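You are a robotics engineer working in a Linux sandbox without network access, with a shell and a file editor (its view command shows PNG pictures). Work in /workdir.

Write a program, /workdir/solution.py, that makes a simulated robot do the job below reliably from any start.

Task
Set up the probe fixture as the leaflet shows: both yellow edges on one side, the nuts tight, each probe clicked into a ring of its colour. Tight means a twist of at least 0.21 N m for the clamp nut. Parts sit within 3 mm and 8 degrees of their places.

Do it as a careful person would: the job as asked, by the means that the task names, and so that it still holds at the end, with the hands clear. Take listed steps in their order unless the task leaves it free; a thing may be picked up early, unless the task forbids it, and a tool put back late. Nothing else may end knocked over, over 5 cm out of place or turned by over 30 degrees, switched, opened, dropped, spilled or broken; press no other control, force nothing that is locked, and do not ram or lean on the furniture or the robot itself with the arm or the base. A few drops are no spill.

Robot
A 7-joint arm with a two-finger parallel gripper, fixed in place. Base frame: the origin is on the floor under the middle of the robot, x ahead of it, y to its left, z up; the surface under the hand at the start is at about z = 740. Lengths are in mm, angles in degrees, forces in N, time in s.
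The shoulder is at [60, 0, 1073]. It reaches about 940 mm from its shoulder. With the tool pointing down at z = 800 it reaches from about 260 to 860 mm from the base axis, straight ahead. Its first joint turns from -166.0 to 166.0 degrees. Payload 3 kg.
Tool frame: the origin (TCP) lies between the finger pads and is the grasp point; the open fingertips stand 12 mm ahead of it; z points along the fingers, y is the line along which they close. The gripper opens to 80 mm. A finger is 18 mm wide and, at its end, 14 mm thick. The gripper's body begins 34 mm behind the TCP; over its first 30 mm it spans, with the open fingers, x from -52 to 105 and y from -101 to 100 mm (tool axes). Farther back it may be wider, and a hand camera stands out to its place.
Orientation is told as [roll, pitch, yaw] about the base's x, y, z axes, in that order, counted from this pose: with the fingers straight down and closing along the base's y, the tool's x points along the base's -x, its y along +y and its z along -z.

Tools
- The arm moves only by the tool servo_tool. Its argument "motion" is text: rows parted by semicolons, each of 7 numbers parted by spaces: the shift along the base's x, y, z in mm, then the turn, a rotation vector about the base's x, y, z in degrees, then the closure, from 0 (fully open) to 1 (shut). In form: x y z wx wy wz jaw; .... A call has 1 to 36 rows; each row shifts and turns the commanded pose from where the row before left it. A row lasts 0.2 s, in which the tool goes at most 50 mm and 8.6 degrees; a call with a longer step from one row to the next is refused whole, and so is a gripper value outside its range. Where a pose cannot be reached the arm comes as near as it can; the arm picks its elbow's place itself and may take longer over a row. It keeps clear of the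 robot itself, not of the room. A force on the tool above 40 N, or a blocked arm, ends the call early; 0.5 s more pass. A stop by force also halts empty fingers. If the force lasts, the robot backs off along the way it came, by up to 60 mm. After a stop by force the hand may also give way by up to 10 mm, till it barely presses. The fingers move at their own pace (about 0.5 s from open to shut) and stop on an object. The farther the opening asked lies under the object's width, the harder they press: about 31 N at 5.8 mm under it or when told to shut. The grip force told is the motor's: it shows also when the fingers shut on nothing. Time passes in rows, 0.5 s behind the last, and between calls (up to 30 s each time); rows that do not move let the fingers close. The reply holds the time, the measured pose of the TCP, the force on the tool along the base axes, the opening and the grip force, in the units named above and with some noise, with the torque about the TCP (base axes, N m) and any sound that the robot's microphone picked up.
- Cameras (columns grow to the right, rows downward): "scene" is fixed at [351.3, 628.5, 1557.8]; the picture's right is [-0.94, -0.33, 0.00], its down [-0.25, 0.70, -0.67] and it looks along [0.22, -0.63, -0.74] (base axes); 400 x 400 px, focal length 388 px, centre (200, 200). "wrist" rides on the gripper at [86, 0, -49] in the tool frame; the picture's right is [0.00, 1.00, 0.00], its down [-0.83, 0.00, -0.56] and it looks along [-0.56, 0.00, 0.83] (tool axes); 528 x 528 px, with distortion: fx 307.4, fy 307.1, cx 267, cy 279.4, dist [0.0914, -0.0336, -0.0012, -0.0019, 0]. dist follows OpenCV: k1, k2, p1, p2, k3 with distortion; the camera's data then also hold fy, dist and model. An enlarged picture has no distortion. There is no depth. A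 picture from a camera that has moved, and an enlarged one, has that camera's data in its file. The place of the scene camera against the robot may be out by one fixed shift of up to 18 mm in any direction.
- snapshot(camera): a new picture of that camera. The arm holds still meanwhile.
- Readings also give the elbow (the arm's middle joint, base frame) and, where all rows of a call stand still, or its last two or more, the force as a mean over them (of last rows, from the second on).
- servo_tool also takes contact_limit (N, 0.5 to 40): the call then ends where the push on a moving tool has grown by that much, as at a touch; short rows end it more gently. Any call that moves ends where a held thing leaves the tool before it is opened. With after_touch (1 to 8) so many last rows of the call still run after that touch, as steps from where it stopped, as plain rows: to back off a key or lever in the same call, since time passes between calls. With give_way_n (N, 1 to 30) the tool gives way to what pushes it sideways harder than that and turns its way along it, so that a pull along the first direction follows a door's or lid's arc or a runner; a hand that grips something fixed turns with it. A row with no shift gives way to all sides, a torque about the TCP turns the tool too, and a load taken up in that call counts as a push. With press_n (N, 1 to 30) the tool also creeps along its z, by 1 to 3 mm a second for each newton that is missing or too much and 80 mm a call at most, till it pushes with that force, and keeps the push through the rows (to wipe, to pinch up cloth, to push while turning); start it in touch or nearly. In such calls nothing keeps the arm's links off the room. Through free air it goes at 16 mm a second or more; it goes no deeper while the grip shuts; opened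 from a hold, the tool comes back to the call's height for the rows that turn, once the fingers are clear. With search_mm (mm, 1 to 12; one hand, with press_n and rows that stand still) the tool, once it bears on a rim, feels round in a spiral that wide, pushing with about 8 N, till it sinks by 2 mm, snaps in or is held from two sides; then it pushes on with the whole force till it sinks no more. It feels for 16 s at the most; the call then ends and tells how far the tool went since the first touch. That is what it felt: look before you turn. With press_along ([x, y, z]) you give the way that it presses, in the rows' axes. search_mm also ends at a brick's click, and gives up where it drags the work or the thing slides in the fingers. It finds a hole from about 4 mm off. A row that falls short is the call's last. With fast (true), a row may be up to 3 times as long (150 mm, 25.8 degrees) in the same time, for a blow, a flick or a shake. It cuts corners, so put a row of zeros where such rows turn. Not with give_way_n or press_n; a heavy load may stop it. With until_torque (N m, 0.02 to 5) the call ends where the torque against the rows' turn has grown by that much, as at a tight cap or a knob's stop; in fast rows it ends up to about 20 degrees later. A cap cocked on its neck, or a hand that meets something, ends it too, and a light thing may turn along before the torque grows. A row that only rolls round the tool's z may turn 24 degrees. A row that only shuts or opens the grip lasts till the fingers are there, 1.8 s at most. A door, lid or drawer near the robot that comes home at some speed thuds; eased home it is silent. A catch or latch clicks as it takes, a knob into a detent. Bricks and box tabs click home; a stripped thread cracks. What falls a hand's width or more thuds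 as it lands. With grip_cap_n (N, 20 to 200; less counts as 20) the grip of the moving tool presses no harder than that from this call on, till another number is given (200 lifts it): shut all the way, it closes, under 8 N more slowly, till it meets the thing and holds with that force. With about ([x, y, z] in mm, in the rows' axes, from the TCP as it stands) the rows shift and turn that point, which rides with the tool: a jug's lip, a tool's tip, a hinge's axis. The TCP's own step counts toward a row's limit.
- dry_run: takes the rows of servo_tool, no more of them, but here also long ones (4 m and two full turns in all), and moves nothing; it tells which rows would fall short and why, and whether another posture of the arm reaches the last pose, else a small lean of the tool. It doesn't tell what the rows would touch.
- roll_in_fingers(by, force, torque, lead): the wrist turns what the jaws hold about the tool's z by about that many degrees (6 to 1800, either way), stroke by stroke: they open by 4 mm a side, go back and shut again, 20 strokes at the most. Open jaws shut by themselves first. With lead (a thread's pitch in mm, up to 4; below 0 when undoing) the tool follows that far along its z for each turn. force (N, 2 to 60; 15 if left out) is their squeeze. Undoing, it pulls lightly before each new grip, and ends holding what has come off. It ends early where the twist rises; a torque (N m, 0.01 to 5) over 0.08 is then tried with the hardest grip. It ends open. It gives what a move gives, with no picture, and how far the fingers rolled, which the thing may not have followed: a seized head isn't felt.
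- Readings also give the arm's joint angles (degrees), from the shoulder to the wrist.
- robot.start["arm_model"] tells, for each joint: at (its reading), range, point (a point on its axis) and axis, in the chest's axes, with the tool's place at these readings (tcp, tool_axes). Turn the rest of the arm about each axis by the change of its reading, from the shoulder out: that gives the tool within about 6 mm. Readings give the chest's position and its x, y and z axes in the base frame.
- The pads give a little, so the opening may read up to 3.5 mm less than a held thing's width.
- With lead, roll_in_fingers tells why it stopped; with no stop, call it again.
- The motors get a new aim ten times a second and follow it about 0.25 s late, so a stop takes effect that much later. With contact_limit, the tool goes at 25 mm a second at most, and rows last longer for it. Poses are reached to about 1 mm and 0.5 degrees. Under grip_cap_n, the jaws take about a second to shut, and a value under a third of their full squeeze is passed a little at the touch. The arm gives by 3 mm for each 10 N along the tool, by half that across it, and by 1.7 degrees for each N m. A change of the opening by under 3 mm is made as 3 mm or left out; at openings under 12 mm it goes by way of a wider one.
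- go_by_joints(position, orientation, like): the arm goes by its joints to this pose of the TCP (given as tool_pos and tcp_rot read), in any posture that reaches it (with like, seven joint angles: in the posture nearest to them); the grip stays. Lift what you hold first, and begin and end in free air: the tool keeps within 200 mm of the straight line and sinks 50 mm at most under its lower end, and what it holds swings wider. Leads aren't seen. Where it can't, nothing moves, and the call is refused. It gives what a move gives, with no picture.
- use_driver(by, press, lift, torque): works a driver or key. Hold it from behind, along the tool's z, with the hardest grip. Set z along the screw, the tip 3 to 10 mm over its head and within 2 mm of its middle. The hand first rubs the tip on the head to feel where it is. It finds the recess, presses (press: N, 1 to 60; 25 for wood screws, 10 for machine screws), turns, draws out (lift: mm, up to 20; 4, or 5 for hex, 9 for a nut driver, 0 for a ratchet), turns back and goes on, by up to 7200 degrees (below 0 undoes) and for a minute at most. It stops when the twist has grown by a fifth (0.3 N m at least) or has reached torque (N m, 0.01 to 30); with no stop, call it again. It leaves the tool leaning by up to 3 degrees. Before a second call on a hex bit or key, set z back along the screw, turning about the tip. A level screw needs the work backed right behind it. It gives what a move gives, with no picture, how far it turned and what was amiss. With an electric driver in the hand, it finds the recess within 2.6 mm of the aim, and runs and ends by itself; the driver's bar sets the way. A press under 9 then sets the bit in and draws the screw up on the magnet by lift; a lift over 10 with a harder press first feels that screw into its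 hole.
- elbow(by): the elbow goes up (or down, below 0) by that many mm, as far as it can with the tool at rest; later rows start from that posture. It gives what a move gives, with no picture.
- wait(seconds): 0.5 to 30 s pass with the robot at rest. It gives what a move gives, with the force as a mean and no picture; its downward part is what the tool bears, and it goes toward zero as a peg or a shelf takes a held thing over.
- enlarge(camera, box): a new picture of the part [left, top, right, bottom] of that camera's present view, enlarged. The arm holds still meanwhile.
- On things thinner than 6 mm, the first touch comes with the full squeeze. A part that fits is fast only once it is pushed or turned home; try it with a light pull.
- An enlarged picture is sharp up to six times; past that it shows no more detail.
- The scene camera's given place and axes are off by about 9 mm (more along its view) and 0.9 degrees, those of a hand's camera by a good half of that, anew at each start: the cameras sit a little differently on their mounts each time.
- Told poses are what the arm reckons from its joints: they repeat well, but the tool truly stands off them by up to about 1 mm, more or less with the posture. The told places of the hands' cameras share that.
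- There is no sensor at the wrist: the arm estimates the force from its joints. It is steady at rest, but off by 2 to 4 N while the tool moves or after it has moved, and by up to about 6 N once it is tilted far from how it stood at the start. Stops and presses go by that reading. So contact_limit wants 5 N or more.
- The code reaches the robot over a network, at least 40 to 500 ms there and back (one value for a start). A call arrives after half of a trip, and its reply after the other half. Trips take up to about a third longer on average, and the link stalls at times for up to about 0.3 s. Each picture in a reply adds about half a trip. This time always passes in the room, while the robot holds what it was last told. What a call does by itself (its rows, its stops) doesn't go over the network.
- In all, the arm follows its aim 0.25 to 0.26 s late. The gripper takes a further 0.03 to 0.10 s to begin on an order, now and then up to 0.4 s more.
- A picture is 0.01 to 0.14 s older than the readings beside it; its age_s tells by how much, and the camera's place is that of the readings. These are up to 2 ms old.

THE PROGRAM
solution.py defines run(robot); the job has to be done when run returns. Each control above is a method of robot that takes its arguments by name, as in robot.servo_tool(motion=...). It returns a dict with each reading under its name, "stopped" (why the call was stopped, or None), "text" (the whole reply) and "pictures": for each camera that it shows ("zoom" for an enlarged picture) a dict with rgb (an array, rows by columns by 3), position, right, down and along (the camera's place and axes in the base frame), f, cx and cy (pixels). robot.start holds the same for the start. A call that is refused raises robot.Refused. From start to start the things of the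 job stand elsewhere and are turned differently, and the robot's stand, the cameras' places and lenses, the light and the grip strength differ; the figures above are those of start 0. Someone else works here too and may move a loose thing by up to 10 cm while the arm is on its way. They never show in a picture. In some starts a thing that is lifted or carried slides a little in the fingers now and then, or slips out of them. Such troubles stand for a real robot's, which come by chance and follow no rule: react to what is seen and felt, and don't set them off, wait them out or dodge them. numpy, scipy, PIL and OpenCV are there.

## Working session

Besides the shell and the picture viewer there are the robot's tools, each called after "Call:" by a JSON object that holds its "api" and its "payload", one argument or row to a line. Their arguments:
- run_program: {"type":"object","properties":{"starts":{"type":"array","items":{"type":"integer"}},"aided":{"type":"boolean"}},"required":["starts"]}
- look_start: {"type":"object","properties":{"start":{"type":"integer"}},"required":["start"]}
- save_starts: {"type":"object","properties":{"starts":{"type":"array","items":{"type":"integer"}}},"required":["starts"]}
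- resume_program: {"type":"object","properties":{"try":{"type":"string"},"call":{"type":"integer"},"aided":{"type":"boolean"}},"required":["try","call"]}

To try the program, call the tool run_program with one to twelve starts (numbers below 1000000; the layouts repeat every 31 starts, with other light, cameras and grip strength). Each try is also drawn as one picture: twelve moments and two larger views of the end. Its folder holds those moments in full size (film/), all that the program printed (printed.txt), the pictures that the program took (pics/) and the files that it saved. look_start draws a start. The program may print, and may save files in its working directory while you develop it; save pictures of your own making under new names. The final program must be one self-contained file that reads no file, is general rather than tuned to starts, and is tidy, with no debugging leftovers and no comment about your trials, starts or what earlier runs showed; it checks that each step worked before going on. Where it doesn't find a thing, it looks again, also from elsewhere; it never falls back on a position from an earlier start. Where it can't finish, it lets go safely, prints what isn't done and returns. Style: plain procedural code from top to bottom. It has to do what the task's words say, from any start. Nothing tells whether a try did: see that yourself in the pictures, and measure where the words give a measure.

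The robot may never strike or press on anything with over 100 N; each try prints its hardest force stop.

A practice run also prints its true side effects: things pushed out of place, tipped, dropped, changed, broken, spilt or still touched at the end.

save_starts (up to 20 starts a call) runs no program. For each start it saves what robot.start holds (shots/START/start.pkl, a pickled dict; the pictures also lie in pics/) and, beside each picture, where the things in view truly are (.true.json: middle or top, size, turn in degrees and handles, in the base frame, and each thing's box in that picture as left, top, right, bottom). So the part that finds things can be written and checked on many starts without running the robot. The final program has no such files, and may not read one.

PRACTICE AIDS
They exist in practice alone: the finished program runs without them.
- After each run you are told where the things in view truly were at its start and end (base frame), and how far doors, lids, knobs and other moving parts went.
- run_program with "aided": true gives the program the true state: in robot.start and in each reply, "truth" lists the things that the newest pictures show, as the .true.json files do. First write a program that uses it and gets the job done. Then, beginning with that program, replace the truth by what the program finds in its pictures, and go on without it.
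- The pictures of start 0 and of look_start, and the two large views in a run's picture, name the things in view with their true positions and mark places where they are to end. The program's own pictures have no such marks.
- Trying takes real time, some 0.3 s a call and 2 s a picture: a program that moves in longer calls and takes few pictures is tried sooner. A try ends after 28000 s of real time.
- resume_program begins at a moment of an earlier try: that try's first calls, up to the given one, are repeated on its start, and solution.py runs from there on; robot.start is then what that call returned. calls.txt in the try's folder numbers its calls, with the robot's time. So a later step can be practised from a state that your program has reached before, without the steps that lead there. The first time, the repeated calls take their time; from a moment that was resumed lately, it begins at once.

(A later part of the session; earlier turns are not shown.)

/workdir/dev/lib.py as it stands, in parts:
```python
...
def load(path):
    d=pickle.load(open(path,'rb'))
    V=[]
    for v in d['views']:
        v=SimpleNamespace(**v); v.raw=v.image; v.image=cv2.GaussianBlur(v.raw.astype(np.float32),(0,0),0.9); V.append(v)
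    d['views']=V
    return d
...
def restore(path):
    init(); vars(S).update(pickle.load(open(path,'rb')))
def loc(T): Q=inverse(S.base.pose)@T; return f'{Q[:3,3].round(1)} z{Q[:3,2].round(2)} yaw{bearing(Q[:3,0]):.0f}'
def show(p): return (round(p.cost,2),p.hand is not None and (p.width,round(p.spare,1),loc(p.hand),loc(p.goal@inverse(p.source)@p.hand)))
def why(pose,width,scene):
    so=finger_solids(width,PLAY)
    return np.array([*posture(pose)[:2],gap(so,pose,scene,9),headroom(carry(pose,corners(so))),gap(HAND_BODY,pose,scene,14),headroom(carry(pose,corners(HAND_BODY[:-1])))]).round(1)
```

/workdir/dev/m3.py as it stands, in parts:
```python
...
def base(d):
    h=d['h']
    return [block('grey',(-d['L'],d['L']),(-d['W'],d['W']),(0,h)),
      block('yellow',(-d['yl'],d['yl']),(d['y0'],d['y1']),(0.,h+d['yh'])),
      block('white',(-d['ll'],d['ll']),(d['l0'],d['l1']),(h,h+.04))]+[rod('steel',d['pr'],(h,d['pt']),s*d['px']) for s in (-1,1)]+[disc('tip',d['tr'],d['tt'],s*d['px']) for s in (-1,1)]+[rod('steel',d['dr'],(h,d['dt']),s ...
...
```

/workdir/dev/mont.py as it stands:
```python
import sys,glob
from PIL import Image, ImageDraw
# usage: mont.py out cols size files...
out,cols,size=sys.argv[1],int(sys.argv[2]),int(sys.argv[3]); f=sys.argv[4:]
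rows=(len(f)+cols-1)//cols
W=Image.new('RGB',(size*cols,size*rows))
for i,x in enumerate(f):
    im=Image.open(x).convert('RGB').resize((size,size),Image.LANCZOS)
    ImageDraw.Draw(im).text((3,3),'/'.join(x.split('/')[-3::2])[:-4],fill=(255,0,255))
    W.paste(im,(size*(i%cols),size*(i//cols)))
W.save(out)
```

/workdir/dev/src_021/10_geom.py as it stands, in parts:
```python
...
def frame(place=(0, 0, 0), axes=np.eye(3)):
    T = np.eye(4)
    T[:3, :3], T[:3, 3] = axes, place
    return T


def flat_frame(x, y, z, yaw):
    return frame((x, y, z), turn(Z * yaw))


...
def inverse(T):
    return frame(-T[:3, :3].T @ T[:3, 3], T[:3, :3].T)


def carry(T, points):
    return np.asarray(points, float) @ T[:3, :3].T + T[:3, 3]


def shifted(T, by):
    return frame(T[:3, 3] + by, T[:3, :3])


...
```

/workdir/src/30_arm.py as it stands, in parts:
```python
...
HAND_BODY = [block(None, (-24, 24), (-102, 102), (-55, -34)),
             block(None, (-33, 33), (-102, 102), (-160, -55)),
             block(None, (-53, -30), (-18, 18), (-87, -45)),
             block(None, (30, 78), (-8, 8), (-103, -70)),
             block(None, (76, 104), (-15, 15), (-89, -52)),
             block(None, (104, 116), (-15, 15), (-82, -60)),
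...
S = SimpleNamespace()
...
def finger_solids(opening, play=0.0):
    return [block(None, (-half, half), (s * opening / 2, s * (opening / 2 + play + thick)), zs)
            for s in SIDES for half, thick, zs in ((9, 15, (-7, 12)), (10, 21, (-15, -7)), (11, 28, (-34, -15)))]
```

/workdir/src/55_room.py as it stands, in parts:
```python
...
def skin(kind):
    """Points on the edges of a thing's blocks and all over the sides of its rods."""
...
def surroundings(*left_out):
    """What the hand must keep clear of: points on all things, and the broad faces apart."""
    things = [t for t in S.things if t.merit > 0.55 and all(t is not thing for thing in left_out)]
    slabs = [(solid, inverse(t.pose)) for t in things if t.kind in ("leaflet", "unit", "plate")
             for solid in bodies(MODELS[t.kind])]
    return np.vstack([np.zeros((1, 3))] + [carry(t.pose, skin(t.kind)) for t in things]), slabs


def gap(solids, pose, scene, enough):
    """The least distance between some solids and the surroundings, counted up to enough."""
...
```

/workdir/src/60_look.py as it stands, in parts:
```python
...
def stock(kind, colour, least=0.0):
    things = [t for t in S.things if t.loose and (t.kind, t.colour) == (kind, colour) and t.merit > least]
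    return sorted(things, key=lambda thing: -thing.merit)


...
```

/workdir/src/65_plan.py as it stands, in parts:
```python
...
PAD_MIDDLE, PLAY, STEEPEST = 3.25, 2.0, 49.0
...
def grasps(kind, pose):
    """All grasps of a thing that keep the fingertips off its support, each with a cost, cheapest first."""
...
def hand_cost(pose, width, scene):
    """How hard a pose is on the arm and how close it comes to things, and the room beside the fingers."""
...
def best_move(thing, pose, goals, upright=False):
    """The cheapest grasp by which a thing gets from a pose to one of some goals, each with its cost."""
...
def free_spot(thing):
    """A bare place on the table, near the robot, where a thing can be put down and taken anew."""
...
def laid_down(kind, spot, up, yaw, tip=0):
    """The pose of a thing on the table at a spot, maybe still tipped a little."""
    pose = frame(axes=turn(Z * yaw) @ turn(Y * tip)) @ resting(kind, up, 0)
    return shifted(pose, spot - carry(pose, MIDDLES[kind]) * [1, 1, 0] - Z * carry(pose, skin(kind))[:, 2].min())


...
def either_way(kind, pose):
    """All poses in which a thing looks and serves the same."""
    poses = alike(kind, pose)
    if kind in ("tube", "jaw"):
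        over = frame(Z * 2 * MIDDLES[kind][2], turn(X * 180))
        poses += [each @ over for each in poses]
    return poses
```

```bash
cd /workdir && grep -v "settle\|fit \|survey" runs/023_start21/log.txt | cut -c1-260 | awk '/TROUBLE|done|pick |roll|joints|dry|stopped|heard|examine probe/' | tail -70
```

```text
[42] pick jaw cost 1.71 w 73.6 spare 9 hand [-278.3 -108.9   24.8] z[ 0.3   0.39 -0.87] yaw33.5 ->  [-50.3  -0.   32. ] z[-0.38  0.   -0.92] yaw180.0
[60]    servo_tool {'contact_limit': 8} z 782.5 F [1.8, 0.4, 1.6] w 73.2 stopped in row 6: the force on the tool changed by as much as was asked; the commanded pose now lies on the row's line, as far along as the tool got
[61]    servo_tool {'press_n': 8, 'search_mm': 3, 'press_along': [0, 0, -1]} z 782.6 F [1.8, -0.7, 3.0] w 73.2 mean force: [1.71, 0.15, 7.92] | the tool went since the first touch: [-1.1, 0.8, 0.0] | stopped in row 2: it sank and bears again, or is held from t
[65] TROUBLE in line_up the jaw has slipped hand [-50.   -0.1  57.7] z[-0.39 -0.   -0.92] yaw-179.7 [6.1, 31.1, 3.7, 120.6, 42.5, 31.7, 61.9]
[70]    servo_tool {'contact_limit': 8} z 768.6 F [2.3, 0.6, 2.5] w 73.2 stopped in row 5: the force on the tool changed by as much as was asked; the commanded pose now lies on the row's line, as far along as the tool got
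[87] pick jaw cost 1.55 w 73.6 spare 9 hand [ -79.  -134.1   17.5] z[-0.39 -0.   -0.92] yaw-179.8 ->  [-50.3   0.   32. ] z[-0.38  0.   -0.92] yaw180.0
[90] TROUBLE in pick the jaw is no longer where it was hand [ -78.8 -134.    57.1] z[-0.39  0.   -0.92] yaw-179.8 [4.2, 19.2, 14.8, 143.3, 58.4, 19.9, 52.1]
[105] pick jaw cost 1.57 w 73.6 spare 9 hand [-138.8 -123.5   18. ] z[-0.39  0.01 -0.92] yaw178.4 ->  [-50.3   0.   32. ] z[-0.38 -0.   -0.92] yaw180.0
[125] == done jaw
[131] pick jaw cost 1.56 w 73.6 spare 6.3 hand [-405.  -127.5   22.6] z[ 0.36 -0.17 -0.92] yaw-44.2 ->  [50.3  0.  32. ] z[ 0.38  0.   -0.92] yaw-0.0
[153] == done jaw
[159] pick unit cost 1.74 w 55.5 spare 9 hand [-216.    16.8   56. ] z[-0.11 -0.07 -0.99] yaw-147.8 ->  [ 0.4  0.  62.2] z[-0.13  0.   -0.99] yaw-180.0
[180] == done unit
[186] TROUBLE in fetch the hand cannot get at the tube hand [-250.4  179.9  185.9] z[ 0.04  0.27 -0.96] yaw82.4 [9.2, 53.9, 25.5, 65.4, -35.8, 54.2, -130.9]
[192] pick tube cost 1.22 w 18 spare 9 hand [-362.4   76.3   75.3] z[-0. -0. -1.] yaw75.1 ->  [-86.   -0.   81.2] z[-0.  0. -1.] yaw-29.9
[207]    servo_tool {'contact_limit': 8} z 899.7 F [0.7, 0.8, 3.1] w 16.3 stopped in row 5: the force on the tool changed by as much as was asked; the commanded pose now lies on the row's line, as far along as the tool got
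[213] == done tube
[219] pick tube cost 5.76 w 18 spare 4.2 hand [-244.   192.7   14.9] z[-0.03  0.26 -0.97] yaw96.4 ->  [-109.8 -135.1   15.6] z[ 0.26  0.   -0.97] yaw0.1
[237] pick tube cost 2.99 w 18 spare 9 hand [-105.3 -135.2   15.8] z[ 0.71 -0.   -0.7 ] yaw-0.0 ->  [89.6  6.3 74.3] z[-0.35 -0.61 -0.71] yaw60.1
[258] == done tube
[264] pick plate cost 0.81 w 56 spare 9 hand [-309.8  134.4   30.8] z[-0.26  0.   -0.97] yaw0.0 ->  [ 0.8  0.  94.1] z[-0.26  0.   -0.97] yaw-0.0
[277]    servo_tool {'contact_limit': 8} z 838.3 F [0.6, 0.3, 1.0] w 55.9 stopped in row 7: the force on the tool changed by as much as was asked; the commanded pose now lies on the row's line, as far along as the tool got
[283] == done plate
[289] pick nut cost 0.6 w 28 spare 9 hand [296.2 138.7  25.2] z[ 0. -0. -1.] yaw-59.9 ->  [-86.   -0.  111.2] z[-0. -0. -1.] yaw-29.9
[303]    servo_tool {'contact_limit': 8} z 864.8 F [1.1, 0.5, 4.9] w 25.4 stopped in row 6: the force on the tool changed by as much as was asked; the commanded pose now lies on the row's line, as far along as the tool got
[304]    servo_tool {'press_n': 8, 'search_mm': 3, 'press_along': [0, 0, -1]} z 858.4 F [1.5, 0.8, 3.5] w 25.4 mean force: [1.59, 0.73, 9.7] | the tool went since the first touch: [0.0, 0.0, 0.0] | stopped in row 2: it sank and bears again, or is held from two
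[305]    roll_in_fingers {'by': 900, 'force': 15, 'torque': 0.35, 'lead': 1.25} z 855.9 F [2.5, 0.5, 1.0] w 39.6 mean force: [2.44, 0.28, 1.09] | fingers rolled: 900.0 | strokes: 6
[307]    roll_in_fingers {'by': 900, 'force': 15, 'torque': 0.35, 'lead': 1.25} z 854.3 F [1.3, 1.4, 1.4] w 40.6 mean force: [1.41, 1.34, 1.54] | fingers rolled: 900.0 | strokes: 6
[309]    roll_in_fingers {'by': 900, 'force': 15, 'torque': 0.35, 'lead': 1.25} z 855.4 F [1.1, 0.4, 2.9] w 40.3 mean force: [1.09, 0.3, 2.75] | fingers rolled: 609.0 | strokes: 8 | stopped: the twist at the wrist rose to the torque asked for
[315] == done nut
[321] pick nut cost 3.12 w 28 spare 1.7 hand [443.4 126.2  22.7] z[ 0.22  0.05 -0.97] yaw12.1 ->  [ -84.1 -136.1   19.4] z[ 0.68  0.18 -0.71] yaw15.1
[332]    servo_tool {'contact_limit': 8} z 759.6 F [2.4, 0.4, 3.4] w 25.2 stopped in row 7: the force on the tool changed by as much as was asked; the commanded pose now lies on the row's line, as far along as the tool got
[340] pick nut cost 0.61 w 28 spare 9 hand [ -78.9 -134.4   18.5] z[ 0.01  0.01 -1.  ] yaw-119.9 ->  [ 86.    0.  111.2] z[ 0. -0. -1.] yaw45.1
[356]    servo_tool {'contact_limit': 8} z 857.6 F [2.8, 0.6, 1.6] w 25.4 stopped in row 2: the force on the tool changed by as much as was asked; the commanded pose now lies on the row's line, as far along as the tool got
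[357]    roll_in_fingers {'by': 900, 'force': 15, 'torque': 0.35, 'lead': 1.25} z 857.5 F [0.6, 1.0, 2.4] w 39.6 mean force: [0.64, 1.07, 2.21] | fingers rolled: 900.0 | strokes: 6
[359]    roll_in_fingers {'by': 900, 'force': 15, 'torque': 0.35, 'lead': 1.25} z 856.5 F [1.2, 0.3, 1.3] w 39.6 mean force: [1.19, 0.34, 1.3] | fingers rolled: 900.0 | strokes: 7
[361]    roll_in_fingers {'by': 900, 'force': 15, 'torque': 0.35, 'lead': 1.25} z 856.3 F [0.3, 1.8, 2.5] w 39.8 mean force: [0.35, 1.77, 2.47] | fingers rolled: 389.0 | strokes: 5 | stopped: the twist at the wrist rose to the torque asked for
[367] TROUBLE in confirm the nut does not sit in its place hand [ 81.9  -5.5 231.2] z[ 0.07  0.12 -0.99] yaw-121.4 [13.9, 5.7, -14.0, 129.8, -4.5, 37.6, 35.0]
[380]    roll_in_fingers {'by': 900, 'force': 15, 'torque': 0.35, 'lead': 1.25} z 853.0 F [2.7, 0.8, 2.0] w 41.3 mean force: [2.67, 0.78, 2.02] | fingers rolled: 122.0 | strokes: 4 | stopped: the twist at the wrist rose to the torque asked for
[386] == done nut
[392] examine probe grey True 0.81 [332.7  -7.2  14. ] z[-1.   -0.06  0.01] yaw5.1
[392] pick probe cost 3.79 w 12 spare 5.2 hand [306.7  -8.8  21. ] z[-0.01 -0.   -1.  ] yaw-176.4 ->  [ -78.5 -132.4   12.8] z[-0.  0. -1.] yaw-119.9
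[413] examine probe grey True 0.87 [ -64.1 -110.3    6.2] z[-0.5  -0.87  0.  ] yaw74.5
[413] pick probe cost 3.32 w 12 spare 9 hand [ -83.2 -143.5   15.9] z[ 0.35  0.61 -0.71] yaw60.1 ->  [-33.   27.6 113.3] z[ 0.   -0.71 -0.71] yaw90.1
[429]    servo_tool {'contact_limit': 8} z 866.2 F [1.7, -0.4, 1.9] w 10.6 stopped in row 7: the force on the tool changed by as much as was asked; the commanded pose now lies on the row's line, as far along as the tool got
[431]    servo_tool {'contact_limit': 24.0} z 851.2 F [-4.3, 1.3, 24.0] w 10.8 heard: snap
[437] == done grey
[443] examine probe black True 0.82 [165.6 -89.7   6.5] z[-1.    0.06 -0.01] yaw-95.2
[443] pick probe cost 4.51 w 12 spare 9 hand [140.  -88.2  14. ] z[-0.12  0.01 -0.99] yaw176.6 ->  [ -78.3 -132.    13.5] z[-0.07 -0.11 -0.99] yaw-119.9
[451]    servo_tool {} z 752.6 F [0.5, 0.4, 2.7] w 10.8 mean force: [0.47, 0.92, 6.99] | stops so far: 1, the hardest at 40 N | stopped in row 1: the force on the tool passed its limit at 40 N (the readings are from after the stop); the commanded pose is now t
[464] examine probe black True 0.86 [ -69.  -107.7    6. ] z[-0.49 -0.87  0.01] yaw144.2
[464] pick probe cost 3.97 w 12 spare 9 hand [ -87.9 -140.9   15.9] z[ 0.34  0.61 -0.72] yaw60.4 ->  [-26.4  -6.6 113.4] z[-0.5   0.5  -0.71] yaw-44.9
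[479]    servo_tool {'contact_limit': 24.0} z 852.6 F [-4.8, 4.4, 25.6] w 10.8 heard: snap | stops so far: 1, the hardest at 40 N
[483]    dry would fall short: row 3, 4 (row 3: joint 6, 7 at its end (1 is at the shoulder); short by 15.0 mm and 3.0 degrees; another posture of the arm reaches the last pose)
[485]    joints [10.573147655781055, 5, 0, 115, 0, 60, -50.0] [8.4, -9.6, 2.1, 134.7, 0.7, 54.8, -31.0] None
[487] == done black
[493] examine probe brown True 0.86 [284.6  34.8  14.8] z[0.04 1.   0.  ] yaw-2.7
[493] TROUBLE in fetch the hand cannot get at the probe hand [307.7  66.9 199.9] z[ 0.07  0.01 -1.  ] yaw-168.7 [14.0, 34.3, -39.1, 99.6, 22.1, 52.6, 45.9]
[499] examine probe brown True 0.86 [284.4  34.6  15.5] z[0.04 1.   0.01] yaw-3.6
[499] TROUBLE in fetch the hand cannot get at the probe hand [277.7  72.3 184.3] z[ 0.1  -0.1  -0.99] yaw-48.5 [-0.9, 32.5, -18.1, 95.8, 3.2, 57.2, -60.0]
[505] examine probe brown True 0.84 [284.7  34.7  15.1] z[0.04 1.   0.01] yaw-3.0
[505] TROUBLE in fetch the hand cannot get at the probe hand [308.2  68.2 202.1] z[ 0.07  0.02 -1.  ] yaw-168.6 [12.7, 33.6, -37.5, 99.6, 20.6, 51.9, 46.8]
[511] examine probe brown True 0.83 [284.5  34.7  15.1] z[0.04 1.   0.01] yaw-4.2
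[511] TROUBLE in fetch the hand cannot get at the probe hand [277.9  73.4 183.9] z[ 0.09 -0.11 -0.99] yaw-48.8 [-2.6, 32.7, -16.2, 95.2, 2.3, 57.9, -59.3]
[517] examine probe brown True 0.86 [284.6  34.8  14.7] z[0.04 1.   0.01] yaw-3.1
[517] TROUBLE in fetch the hand cannot get at the probe hand [308.3  68.2 202.1] z[ 0.08  0.01 -1.  ] yaw-168.5 [12.8, 33.6, -37.6, 99.5, 20.3, 52.2, 46.9]
[523] examine probe brown True 0.83 [284.5  34.5  15.5] z[0.04 1.   0.01] yaw-2.8
[523] TROUBLE in fetch the hand cannot get at the probe hand [277.8  74.  184.1] z[ 0.09 -0.11 -0.99] yaw-48.6 [-2.1, 32.8, -16.7, 95.0, 2.5, 57.7, -59.5]
[529] examine probe brown True 0.85 [284.6  34.7  14.6] z[0.04 1.   0.01] yaw-2.7
[529] TROUBLE in fetch the hand cannot get at the probe hand [308.3  68.7 202.4] z[ 0.07  0.02 -1.  ] yaw-168.6 [11.7, 33.1, -36.2, 99.7, 19.6, 51.7, 47.4]
```

```bash
cd /workdir && cat > dev/t18.py <<'E'
exec(open('/workdir/dev/lib.py').read())
restore('runs/023_start0/end.pkl'); B=S.base.pose; S.failed_grasps=[]
for t in S.things: print(t.kind,t.colour,t.loose,round(t.merit,2),loc(t.pose))
j=[t for t in S.things if t.kind=='jaw' and t.loose][0]
seat=B@flat_frame(54.5,0,14,180)
G=[(0,p) for p in either_way('jaw',seat)]
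gs=grasps('jaw',j.pose); print(len(gs))
sc=surroundings(j); own=(skin('jaw'),[])
from collections import Counter
C=Counter()
for c,at,src,w in gs:
    on=inverse(src)@at
    ok=gap(HAND_BODY + finger_solids(w + 2 * PLAY), on, own, 2) > 1.5
    hc=hand_cost(at,w,sc)[0]
    C[(w,tuple(np.abs(on[:3,1]).round()),ok,np.isfinite(hc))]+=1
for k,v in C.items(): print(k,v)
spot=free_spot(j); print(spot)
for yaw in range(0,360,60):
    rest=laid_down('jaw',spot,Z,yaw)
    t=time.time(); p=best_move(j,rest,G); print(yaw,show(p),time.time()-t)
    p=best_move(j,j.pose,[(0,q) for q in either_way('jaw',rest)]); print('   ',show(p))
E
python dev/t18.py
```

```text
base None False 1.0 [0. 0. 0.] z[0. 0. 1.] yaw-0
leaflet None False 1.0 [ -1.  213.7   6. ] z[-0.   -0.87  0.49] yaw-0
probe board None False 1.0 [310.4  36.9  -0. ] z[0. 0. 1.] yaw-0
nut None True 0.77 [213.7  49.6   7.8] z[0.03 0.   1.  ] yaw90
probe grey True 0.75 [411.3 -16.   11.6] z[-1.    0.03  0.08] yaw-1
probe brown True 0.72 [306.8 -36.3   9.3] z[-0.82  0.56  0.11] yaw-42
probe brown True 0.69 [351.1 -67.2  11.1] z[-0.97  0.25  0.05] yaw-57
probe black True 0.68 [354.7 144.3  10.8] z[0.63 0.77 0.08] yaw-129
probe grey True 0.68 [ 366.1 -101.7   17.3] z[-0.08  0.99 -0.12] yaw92
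probe black True 0.68 [149.2 -41.7   8.4] z[ 0.68 -0.73 -0.1 ] yaw-60
nest board None False 1.0 [-317.8   52.7    0. ] z[0. 0. 1.] yaw3
jaw None False 1.0 [-54.5  -0.   14. ] z[0. 0. 1.] yaw-0
tube None True 0.94 [-419.2 -107.3   -0.7] z[ 0. -0.  1.] yaw94
tube None True 0.85 [-181.6  174.2   -0.4] z[0.   0.01 1.  ] yaw90
plate None True 0.67 [-322.8  147.8   20.9] z[ 0.01 -0.    1.  ] yaw3
probe blue True 0.74 [261.8 -77.6  11.3] z[0.11 0.99 0.04] yaw-113
unit None True 0.7 [-244.8   11.1    8.3] z[0.01 0.   1.  ] yaw91
tube None True 0.74 [-370.   -84.5   17.8] z[ 1.    0.05 -0.01] yaw90
tube None True 0.65 [95.1 54.2 20.6] z[ 0.   -1.    0.07] yaw89
jaw None True 0.61 [-300.4  -11.8   17.8] z[-0.96  0.28  0.01] yaw14
286
(20, (np.float64(0.0), np.float64(0.0), np.float64(1.0)), np.True_, np.False_) 97
(73.6, (np.float64(0.0), np.float64(1.0), np.float64(0.0)), np.True_, np.False_) 94
(73.6, (np.float64(0.0), np.float64(1.0), np.float64(0.0)), np.True_, np.True_) 62
(20, (np.float64(0.0), np.float64(0.0), np.float64(1.0)), np.False_, np.False_) 28
(20, (np.float64(0.0), np.float64(0.0), np.float64(1.0)), np.True_, np.True_) 5
[ 486.92 -104.14  738.97]
0 (np.float64(1.54), (73.6, 9, '[  80.  -133.8   18. ] z[-0.   -0.38 -0.92] yaw-90', '[50.3  0.  32. ] z[ 0.38 -0.   -0.92] yaw-0')) 0.5678246021270752
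    (inf, False)
60 (np.float64(1.55), (73.6, 9, '[  78.9 -134.4   18. ] z[ 0.33 -0.19 -0.92] yaw-30', '[50.3  0.  32. ] z[ 0.38 -0.   -0.92] yaw-0')) 0.5858747959136963
    (inf, False)
120 (np.float64(1.65), (73.6, 9, '[  73.2 -138.9   18.1] z[ 0.22  0.13 -0.97] yaw30', '[43.7  0.  32.1] z[ 0.26 -0.   -0.97] yaw-0')) 0.6356918811798096
    (inf, False)
180 (np.float64(2.02), (73.6, 9, '[  80.  -142.8   18.1] z[ 0.    0.26 -0.97] yaw90', '[43.7  0.  32.1] z[ 0.26 -0.   -0.97] yaw-0')) 0.7194628715515137
    (inf, False)
240 (np.float64(1.56), (73.6, 9, '[  81.1 -135.6   18. ] z[-0.33  0.19 -0.92] yaw150', '[50.3  0.  32. ] z[ 0.38 -0.   -0.92] yaw-0')) 0.5791215896606445
    (inf, False)
300 (np.float64(1.82), (73.6, 9, '[  86.8 -131.1   18.1] z[-0.22 -0.13 -0.97] yaw-150', '[43.7  0.  32.1] z[ 0.26 -0.   -0.97] yaw-0')) 0.7102243900299072
    (inf, False)
```

```bash
cd /workdir && ls runs/023_start0/*.jpg | head -50 | tr '\n' ' '; python dev/mont.py m.png 3 520 $(ls runs/023_start0/o06[2-9]*examine.jpg runs/023_start0/o07[0]*examine.jpg | head -4) runs/023_start6/o674_insert.jpg runs/023_start6/o761_insert.jpg
```

```text
runs/023_start0/o018_survey.jpg runs/023_start0/o021_survey.jpg runs/023_start0/o024_survey.jpg runs/023_start0/o027_survey.jpg runs/023_start0/o030_survey.jpg runs/023_start0/o033_survey.jpg runs/023_start0/o036_survey.jpg runs/023_start0/o039_examine.jpg runs/023_start0/o042_examine.jpg runs/023_start0/o045_pick.jpg runs/023_start0/o058_survey.jpg runs/023_start0/o061_examine.jpg runs/023_start0/o064_examine.jpg runs/023_start0/o067_examine.jpg runs/023_start0/o070_examine.jpg runs/023_start0/o073_examine.jpg runs/023_start0/o076_examine.jpg runs/023_start0/o079_pick.jpg runs/023_start0/o087_insert.jpg runs/023_start0/o087_measure_grip.jpg runs/023_start0/o095_confirm.jpg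 runs/023_start0/o098_examine.jpg runs/023_start0/o101_examine.jpg runs/023_start0/o104_examine.jpg runs/023_start0/o107_examine.jpg runs/023_start0/o110_examine.jpg runs/023_start0/o113_examine.jpg runs/023_start0/o116_examine.jpg runs/023_start0/o119_examine.jpg runs/023_start0/o122_examine.jpg runs/023_start0/o125_examine.jpg runs/023_start0/o128_examine.jpg runs/023_start0/o131_examine.jpg runs/023_start0/o134_examine.jpg runs/023_start0/o137_examine.jpg 
```

View /workdir/m.png

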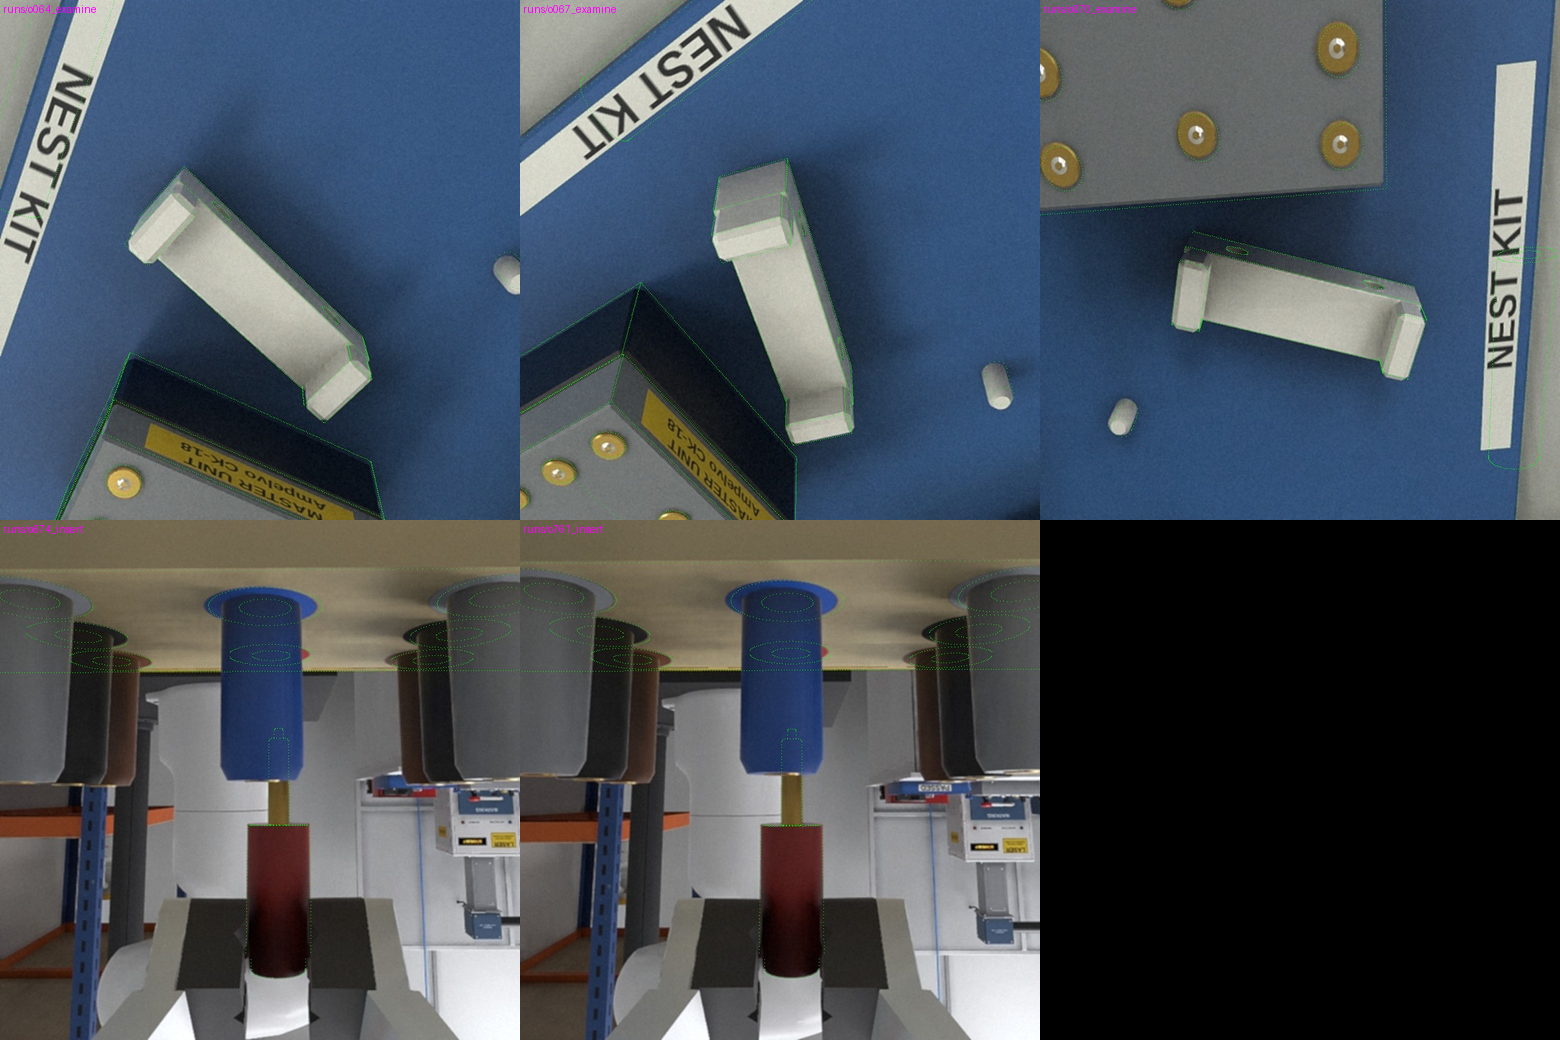

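```bash
cd /workdir && awk -F'[][]' '$2>=386 && $2<=464' runs/023_start21/log.txt | cut -c1-420; python dev/mont.py m.png 3 520 runs/023_start21/o490_examine.jpg runs/023_start21/o493_examine.jpg $(ls runs/023_start21/o44[0-9]_*.jpg runs/023_start21/o39[0-9]_pick.jpg | head -4)
```

```text
[386]  fit confirm plate 0.91 d [-1.76  0.66 -0.01] w [ 0.   0.  -0.1]
[386]  fit confirm nut 0.99 d [ 0.45 -0.4  -1.11] w [-0.   0.6  0. ]
[386]  confirmed nut [86.  0. 94.] z[0. 0. 1.] yaw-149.9 cpu 103 real 906 t 1087.5
[386] == done nut
[392] examine probe grey True 0.81 [332.7  -7.2  14. ] z[-1.   -0.06  0.01] yaw5.1
[392] pick probe cost 3.79 w 12 spare 5.2 hand [306.7  -8.8  21. ] z[-0.01 -0.   -1.  ] yaw-176.4 ->  [ -78.5 -132.4   12.8] z[-0.  0. -1.] yaw-119.9
[395]  fit pick probe 0.97 d [0.09 0.35 0.01] w [-0.  -0.  -0.3]
[398]  settle [ 0.27 -0.41 -0.2 ] [0.06 0.61 0.38]
[399]    servo_tool {'contact_limit': 8} z 759.5 F [2.4, 2.1, 3.1] w 20.4 
[401]  picked w 10.6 F [2.5, -0.1, 0.5] 34.4
[404]  fit measure_grip probe 0.89 d [-0.09 -0.02 -1.44] w [ 0.  -0.5 -0. ]
[405]    servo_tool {'contact_limit': 8} z 751.6 F [1.2, 0.9, 3.1] w 10.6 
[413] examine probe grey True 0.87 [ -64.1 -110.3    6.2] z[-0.5  -0.87  0.  ] yaw74.5
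[413] pick probe cost 3.32 w 12 spare 9 hand [ -83.2 -143.5   15.9] z[ 0.35  0.61 -0.71] yaw60.1 ->  [-33.   27.6 113.3] z[ 0.   -0.71 -0.71] yaw90.1
[416]  fit pick probe 0.94 d [-0.39 -0.28  0.01] w [0.  0.  0.1]
[418]  settle [ 0.2  -0.1   0.03] [0.27 0.21 0.16]
[419]    servo_tool {'contact_limit': 8} z 754.6 F [-0.8, 1.5, 4.2] w 24.7 
[421]  picked w 10.6 F [0.3, -0.2, 2.5] 34.1
[424]  fit measure_grip probe 0.96 d [0.3  0.01 0.05] w [-0.  -0.8  0. ]
[424]  guide plate [-0.08  0.34  0.11] 0.9
[428]  settle [-0.33  0.42  0.09] [-0.28 -0.15  0.01]
[429]    servo_tool {'contact_limit': 8} z 866.2 F [1.7, -0.4, 1.9] w 10.6 stopped in row 7: the force on the tool changed by as much as was asked; the commanded pose now lies on the row's line, as far along as the tool got
[430]    servo_tool {'contact_limit': 8} z 859.9 F [-1.2, -0.2, 3.1] w 10.6 
[430]  inserted, left -1.89
[431]    servo_tool {'contact_limit': 24.0} z 851.2 F [-4.3, 1.3, 24.0] w 10.8 heard: snap
[437]  fit confirm plate 0.95 d [-1.14  0.74  0.16] w [ 0.   0.  -0.2]
[437]  fit confirm probe 0.97 d [-0.05 -0.1  -0.15] w [ 0.3  0.1 -0. ]
[437]  confirmed probe [-33.  18.  75.] z[0. 0. 1.] yaw-89.9 cpu 125 real 988 t 1187.8
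[437] == done grey
[443] examine probe black True 0.82 [165.6 -89.7   6.5] z[-1.    0.06 -0.01] yaw-95.2
[443] pick probe cost 4.51 w 12 spare 9 hand [140.  -88.2  14. ] z[-0.12  0.01 -0.99] yaw176.6 ->  [ -78.3 -132.    13.5] z[-0.07 -0.11 -0.99] yaw-119.9
[446]  fit pick probe 0.9 d [-0.04 -0.18 -0.  ] w [ 0.  -0.   0.1]
[449]  settle [-0.15  0.39  0.17] [0.05 0.22 0.33]
[450]    servo_tool {'contact_limit': 8} z 752.6 F [1.4, 0.3, 5.3] w 23.8 
[451]    servo_tool {} z 752.6 F [0.5, 0.4, 2.7] w 10.8 mean force: [0.47, 0.92, 6.99] | stops so far: 1, the hardest at 40 N | stopped in row 1: the force on the tool passed its limit at 40 N (the readings are from after the stop); the commanded pose is now the measured one
[452]  picked w 10.6 F [0.1, 1.0, 1.1] 34.1
[455]  fit measure_grip probe 0.9 d [ 0.59 -0.01  0.21] w [-0.   0.2  0. ]
[456]    servo_tool {'contact_limit': 8} z 752.5 F [2.5, 0.6, 3.1] w 10.6 stops so far: 1, the hardest at 40 N
[464] examine probe black True 0.86 [ -69.  -107.7    6. ] z[-0.49 -0.87  0.01] yaw144.2
[464] pick probe cost 3.97 w 12 spare 9 hand [ -87.9 -140.9   15.9] z[ 0.34  0.61 -0.72] yaw60.4 ->  [-26.4  -6.6 113.4] z[-0.5   0.5  -0.71] yaw-44.9
```

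View /workdir/m.png

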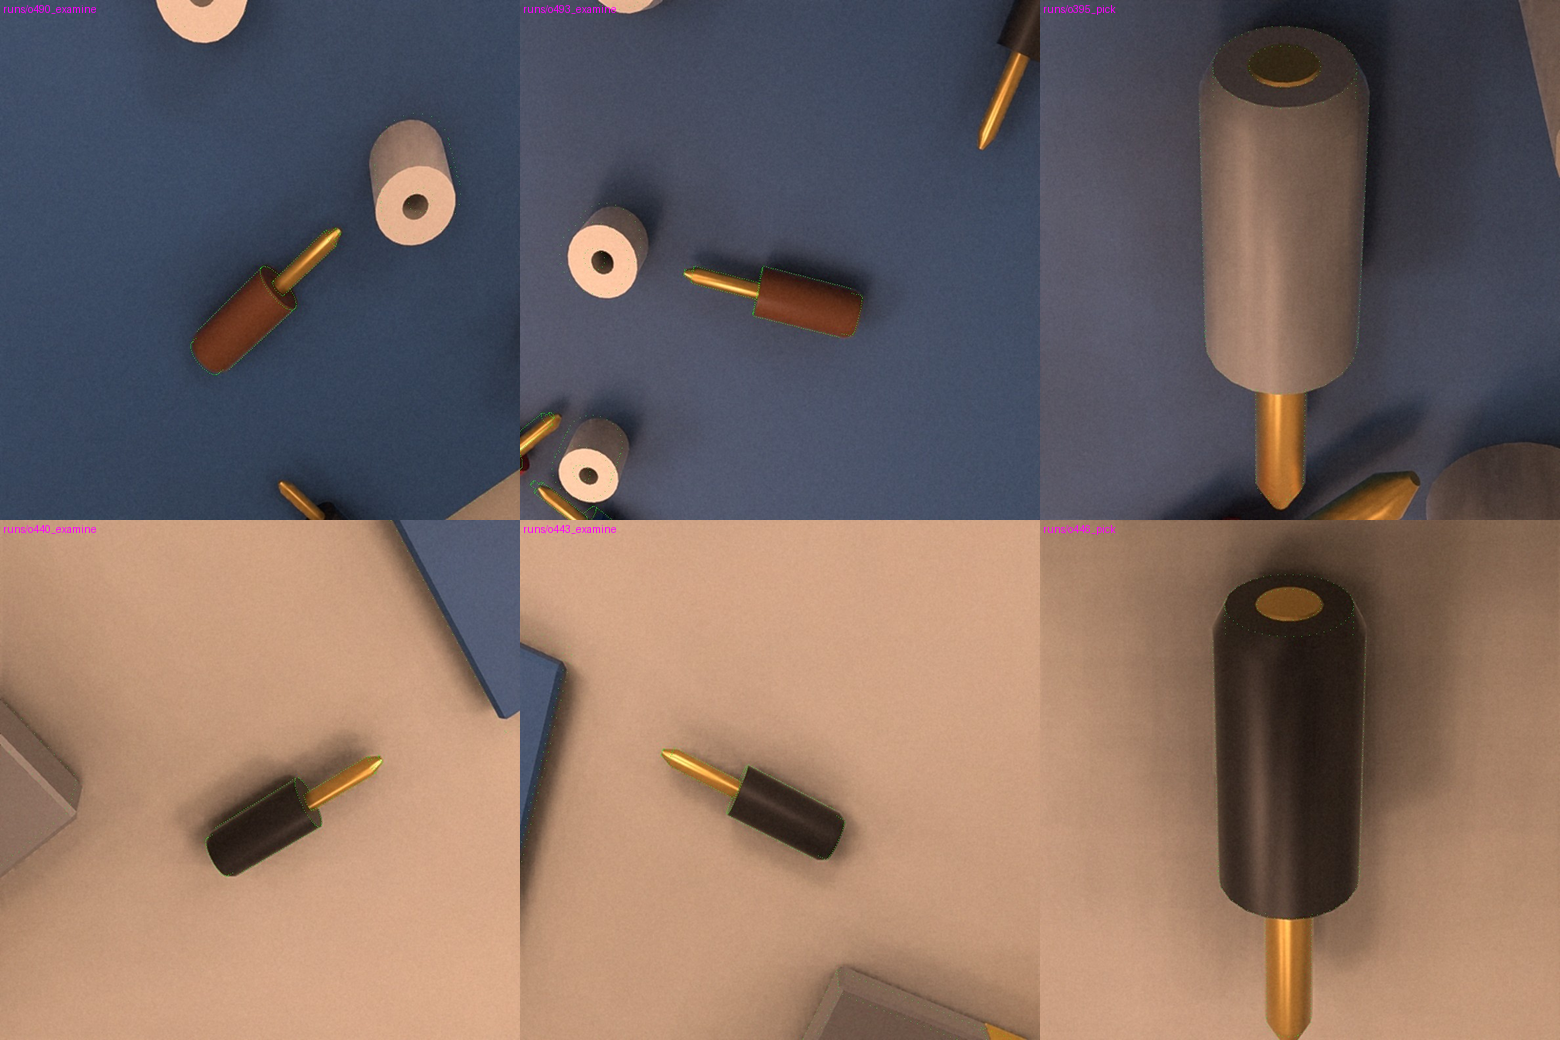

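```bash
cd /workdir && cat > dev/t19.py <<'E'
exec(open('/workdir/dev/lib.py').read())
restore('runs/023_start21/end.pkl'); B=S.base.pose; S.failed_grasps=[]
for t in S.things: print(t.kind,t.colour,t.loose,round(t.merit,2),loc(t.pose))
j=stock('probe','brown')[0]
seat=B@frame((-33,-18,75))
sc=surroundings(j)
print(B[:3,3])
# on_thing for 45 deg grip
def on(aim,lean=45):
    z=np.array([np.sin(np.radians(lean)),0,-np.cos(np.radians(lean))]); y=Y; 
    ax=np.column_stack([np.cross(y,z),y,z]); 
    return frame(np.array([0,0,aim])-3.25*z-np.array([np.cos(0),0,0])*7.3,ax)
for az in range(0,360,15):
    h=seat@flat_frame(0,0,0,az)@on(36)
    print(az,loc(h),why(h,12,sc))
E
python dev/t19.py; python - <<'E'
import pickle
d=pickle.load(open('/workdir/shots/21/start.pkl','rb')); print(d['arm_model'])
E
```

```text
base None False 1.0 [0. 0. 0.] z[0. 0. 1.] yaw0
leaflet None False 1.0 [  1.8 218.    5.6] z[-0.01 -0.87  0.5 ] yaw-1
probe board None False 1.0 [310.1  38.8   0. ] z[0. 0. 1.] yaw-0
nut None False 1.0 [-86.  -0.  94.] z[0. 0. 1.] yaw120
nut None False 1.0 [86.  0. 94.] z[0. 0. 1.] yaw-150
probe black False 1.0 [-33.   0.  75.] z[0. 0. 1.] yaw135
probe grey False 1.0 [-33.  18.  75.] z[0. 0. 1.] yaw-90
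probe grey True 0.67 [430.6 -10.1  15.4] z[-0.38  0.92 -0.02] yaw115
probe blue True 0.64 [351.4  -1.6  14.7] z[ 0.59  0.81 -0.06] yaw15
probe brown True 0.61 [284.6  34.7  14.6] z[0.04 1.   0.01] yaw-3
probe red True 0.79 [329.    3.8  14.9] z[ 0.74 -0.67 -0.01] yaw-122
probe brown True 0.61 [395.5 -81.9  16.6] z[ 0.34  0.93 -0.1 ] yaw71
nest board None False 1.0 [-310.1   39.1    0. ] z[0. 0. 1.] yaw-0
unit None False 1.0 [ 0.  0. 14.] z[0. 0. 1.] yaw0
tube None False 1.0 [86.  0. 84.] z[ 0. -0. -1.] yaw60
jaw None False 1.0 [54.5  0.  14. ] z[0. 0. 1.] yaw180
plate None False 1.0 [ 0.  0. 84.] z[0. 0. 1.] yaw0
tube None False 1.0 [-86.  -0.  14.] z[0. 0. 1.] yaw150
jaw None False 1.0 [-54.5   0.   14. ] z[0. 0. 1.] yaw0
[621.13  74.57 738.4 ]
0 [-42.6 -18.  113.3] z[ 0.71  0.   -0.71] yaw-180 [  1.4 -97.   -6.1   4.4   9.4  72.3]
15 [-42.3 -20.5 113.3] z[ 0.68  0.18 -0.71] yaw-165 [  1.1 -85.   -3.4   4.4   9.4  72.3]
30 [-41.3 -22.8 113.3] z[ 0.61  0.35 -0.71] yaw-150 [  0.9 -85.   -0.3   4.4   9.4  72.3]
45 [-39.8 -24.8 113.3] z[ 0.5   0.5  -0.71] yaw-135 [  0.8 -85.    2.3   4.4  14.   72.3]
60 [-37.8 -26.3 113.3] z[ 0.35  0.61 -0.71] yaw-120 [ 1.1  2.   4.4  4.4 14.  72.3]
75 [-35.5 -27.3 113.3] z[ 0.18  0.68 -0.71] yaw-105 [  1.4 182.    4.4   4.4  14.   73.7]
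90 [-33.  -27.6 113.3] z[ 0.    0.71 -0.71] yaw-90 [ 1.8 77.   4.4  4.4 14.  73.7]
105 [-30.5 -27.3 113.3] z[-0.18  0.68 -0.71] yaw-75 [ 1.7 98.   4.4  4.4 14.  60.3]
120 [-28.2 -26.3 113.3] z[-0.35  0.61 -0.71] yaw-60 [  0.8 152.    4.4   4.4   9.4  26.4]
135 [-26.2 -24.8 113.3] z[-0.5   0.5  -0.71] yaw-45 [  0.4 143.    2.4   4.4  11.6  26.4]
150 [-24.7 -22.8 113.3] z[-0.61  0.35 -0.71] yaw-30 [  0.3 137.   -0.4   4.4  14.   72.3]
165 [-23.7 -20.5 113.3] z[-0.68  0.18 -0.71] yaw-15 [  0.  137.   -3.4   4.4   2.4   2.3]
180 [-23.4 -18.  113.3] z[-0.71  0.   -0.71] yaw-0 [  0.  137.   -6.1   4.4 -11.  -20.3]
195 [-23.7 -15.5 113.3] z[-0.68 -0.18 -0.71] yaw15 [  0.  140.   -7.1   4.4 -13.6 -20.3]
210 [-24.7 -13.2 113.3] z[-0.61 -0.35 -0.71] yaw30 [  0.  146.   -5.4   4.4  -4.6 -17.5]
225 [-26.2 -11.2 113.3] z[-0.5  -0.5  -0.71] yaw45 [  0.  149.   -7.3   4.4  14.   72.3]
240 [-28.2  -9.7 113.3] z[-0.35 -0.61 -0.71] yaw60 [  0.  155.   -5.5   4.4  10.5  26.4]
255 [-30.5  -8.7 113.3] z[-0.18 -0.68 -0.71] yaw75 [  0.  164.   -3.6   4.4   7.9  26.4]
270 [-33.   -8.4 113.3] z[-0.   -0.71 -0.71] yaw90 [  0.  173.    0.    4.4   7.2  60.3]
285 [-35.5  -8.7 113.3] z[ 0.18 -0.68 -0.71] yaw105 [  0.2 182.   -3.4   4.4   7.9  60.3]
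300 [-37.8  -9.7 113.3] z[ 0.35 -0.61 -0.71] yaw120 [  0.4 191.   -5.9   4.4   9.4  72.3]
315 [-39.8 -11.2 113.3] z[ 0.5  -0.5  -0.71] yaw135 [  0.7 194.   -7.4   4.4   9.4  72.3]
330 [-41.3 -13.2 113.3] z[ 0.61 -0.35 -0.71] yaw150 [  1.  194.   -5.1   4.4   9.4  47.6]
345 [-42.3 -15.5 113.3] z[ 0.68 -0.18 -0.71] yaw165 [  1.5 194.   -6.6   4.4   9.4  72.3]
{'at': [-27.85, -30.89, -3.29, 148.35, -1.91, 62.54, -29.8], 'range': [[-164.0, 164.0], [-99.0, 99.0], [-164.0, 164.0], [6.0, 174.0], [-164.0, 164.0], [-33.0, 179.0], [-209.0, 119.0]], 'point': [[60.0, 0.0, 0.0], [60.0, 0.0, 0.0], [-83.4, 75.8, 271.2], [-23.2, 38.6, 313.5], [304.1, -152.0, 209.4], [304.1, -152.0, 209.4], [380.4, -195.7, 102.3]], 'axis': [[0.0, 0.0, 1.0], [0.4672, 0.8842, 0.0], [-0.4539, 0.2399, 0.8581], [0.51, 0.8597, 0.0295], [0.7698, -0.4409, -0.4615], [0.4969, 0.8678, -0.0001], [-0.0005, 0.0002, -1.0]], 'slides': [False, False, False, False, False, False, False], 'tcp': [380.4, -195.7, 2.3], 'tool_axes': [[-1.0, 0.0, 0.0005], [0.0, 1.0, 0.0002], [-0.0005, 0.0002, -1.0]]}
```

```bash
cd /workdir && cat > dev/t19.py <<'E'
exec(open('/workdir/dev/lib.py').read())
restore('runs/023_start21/end.pkl'); B=S.base.pose; S.failed_grasps=[]
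j=stock('probe','brown')[0]
seat=B@frame((-33,-18,75))
G=[(up / 8, shifted(pose, Z * up)) for pose in either_way("probe", seat) for up in (0, 4, 7)]
print(loc(j.pose),show(best_move(j,j.pose,G)))
spot=free_spot(j); print(spot,carry(inverse(B),spot))
for yaw in range(0,360,30):
    rest=laid_down('probe',spot,X,yaw)
    t=time.time(); p=best_move(j,rest,G); print(yaw,show(p),round(time.time()-t,1))
    p=best_move(j,j.pose,[(0,q) for q in either_way('probe',rest)]); print('   ',show(p))
E
python dev/t19.py
```

```text
[284.6  34.7  14.6] z[0.04 1.   0.01] yaw-3 (inf, False)
[486.3  154.85 738.4 ] [ -80. -135.    0.]
0 (inf, False) 1.3
    (inf, False)
30 (inf, False) 1.3
    (inf, False)
60 (np.float64(4.23), (12, 9, '[ -71.9 -139.6   15.8] z[-0.61  0.35 -0.71] yaw150', '[-25.9 -25.1 113.3] z[-0.5   0.5  -0.71] yaw-45')) 1.1
    (inf, False)
90 (inf, False) 1.3
    (inf, False)
120 (inf, False) 1.2
    (inf, False)
150 (inf, False) 1.2
    (inf, False)
180 (inf, False) 1.2
    (inf, False)
210 (inf, False) 1.3
    (inf, False)
240 (inf, False) 1.3
    (inf, False)
270 (np.float64(3.79), (12, 9, '[ -89.3 -135.    15.8] z[ 0.71  0.   -0.71] yaw0', '[-25.9 -25.1 113.3] z[-0.5   0.5  -0.71] yaw-45')) 0.9
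    (inf, False)
300 (np.float64(3.74), (12, 9, '[ -88.  -139.7   15.8] z[ 0.61  0.35 -0.71] yaw30', '[-25.9 -25.1 113.3] z[-0.5   0.5  -0.71] yaw-45')) 0.9
    (inf, False)
330 (np.float64(4.02), (12, 9, '[ -84.6 -143.1   15.8] z[ 0.35  0.61 -0.71] yaw60', '[-25.9 -25.1 113.3] z[-0.5   0.5  -0.71] yaw-45')) 1.0
    (inf, False)
```

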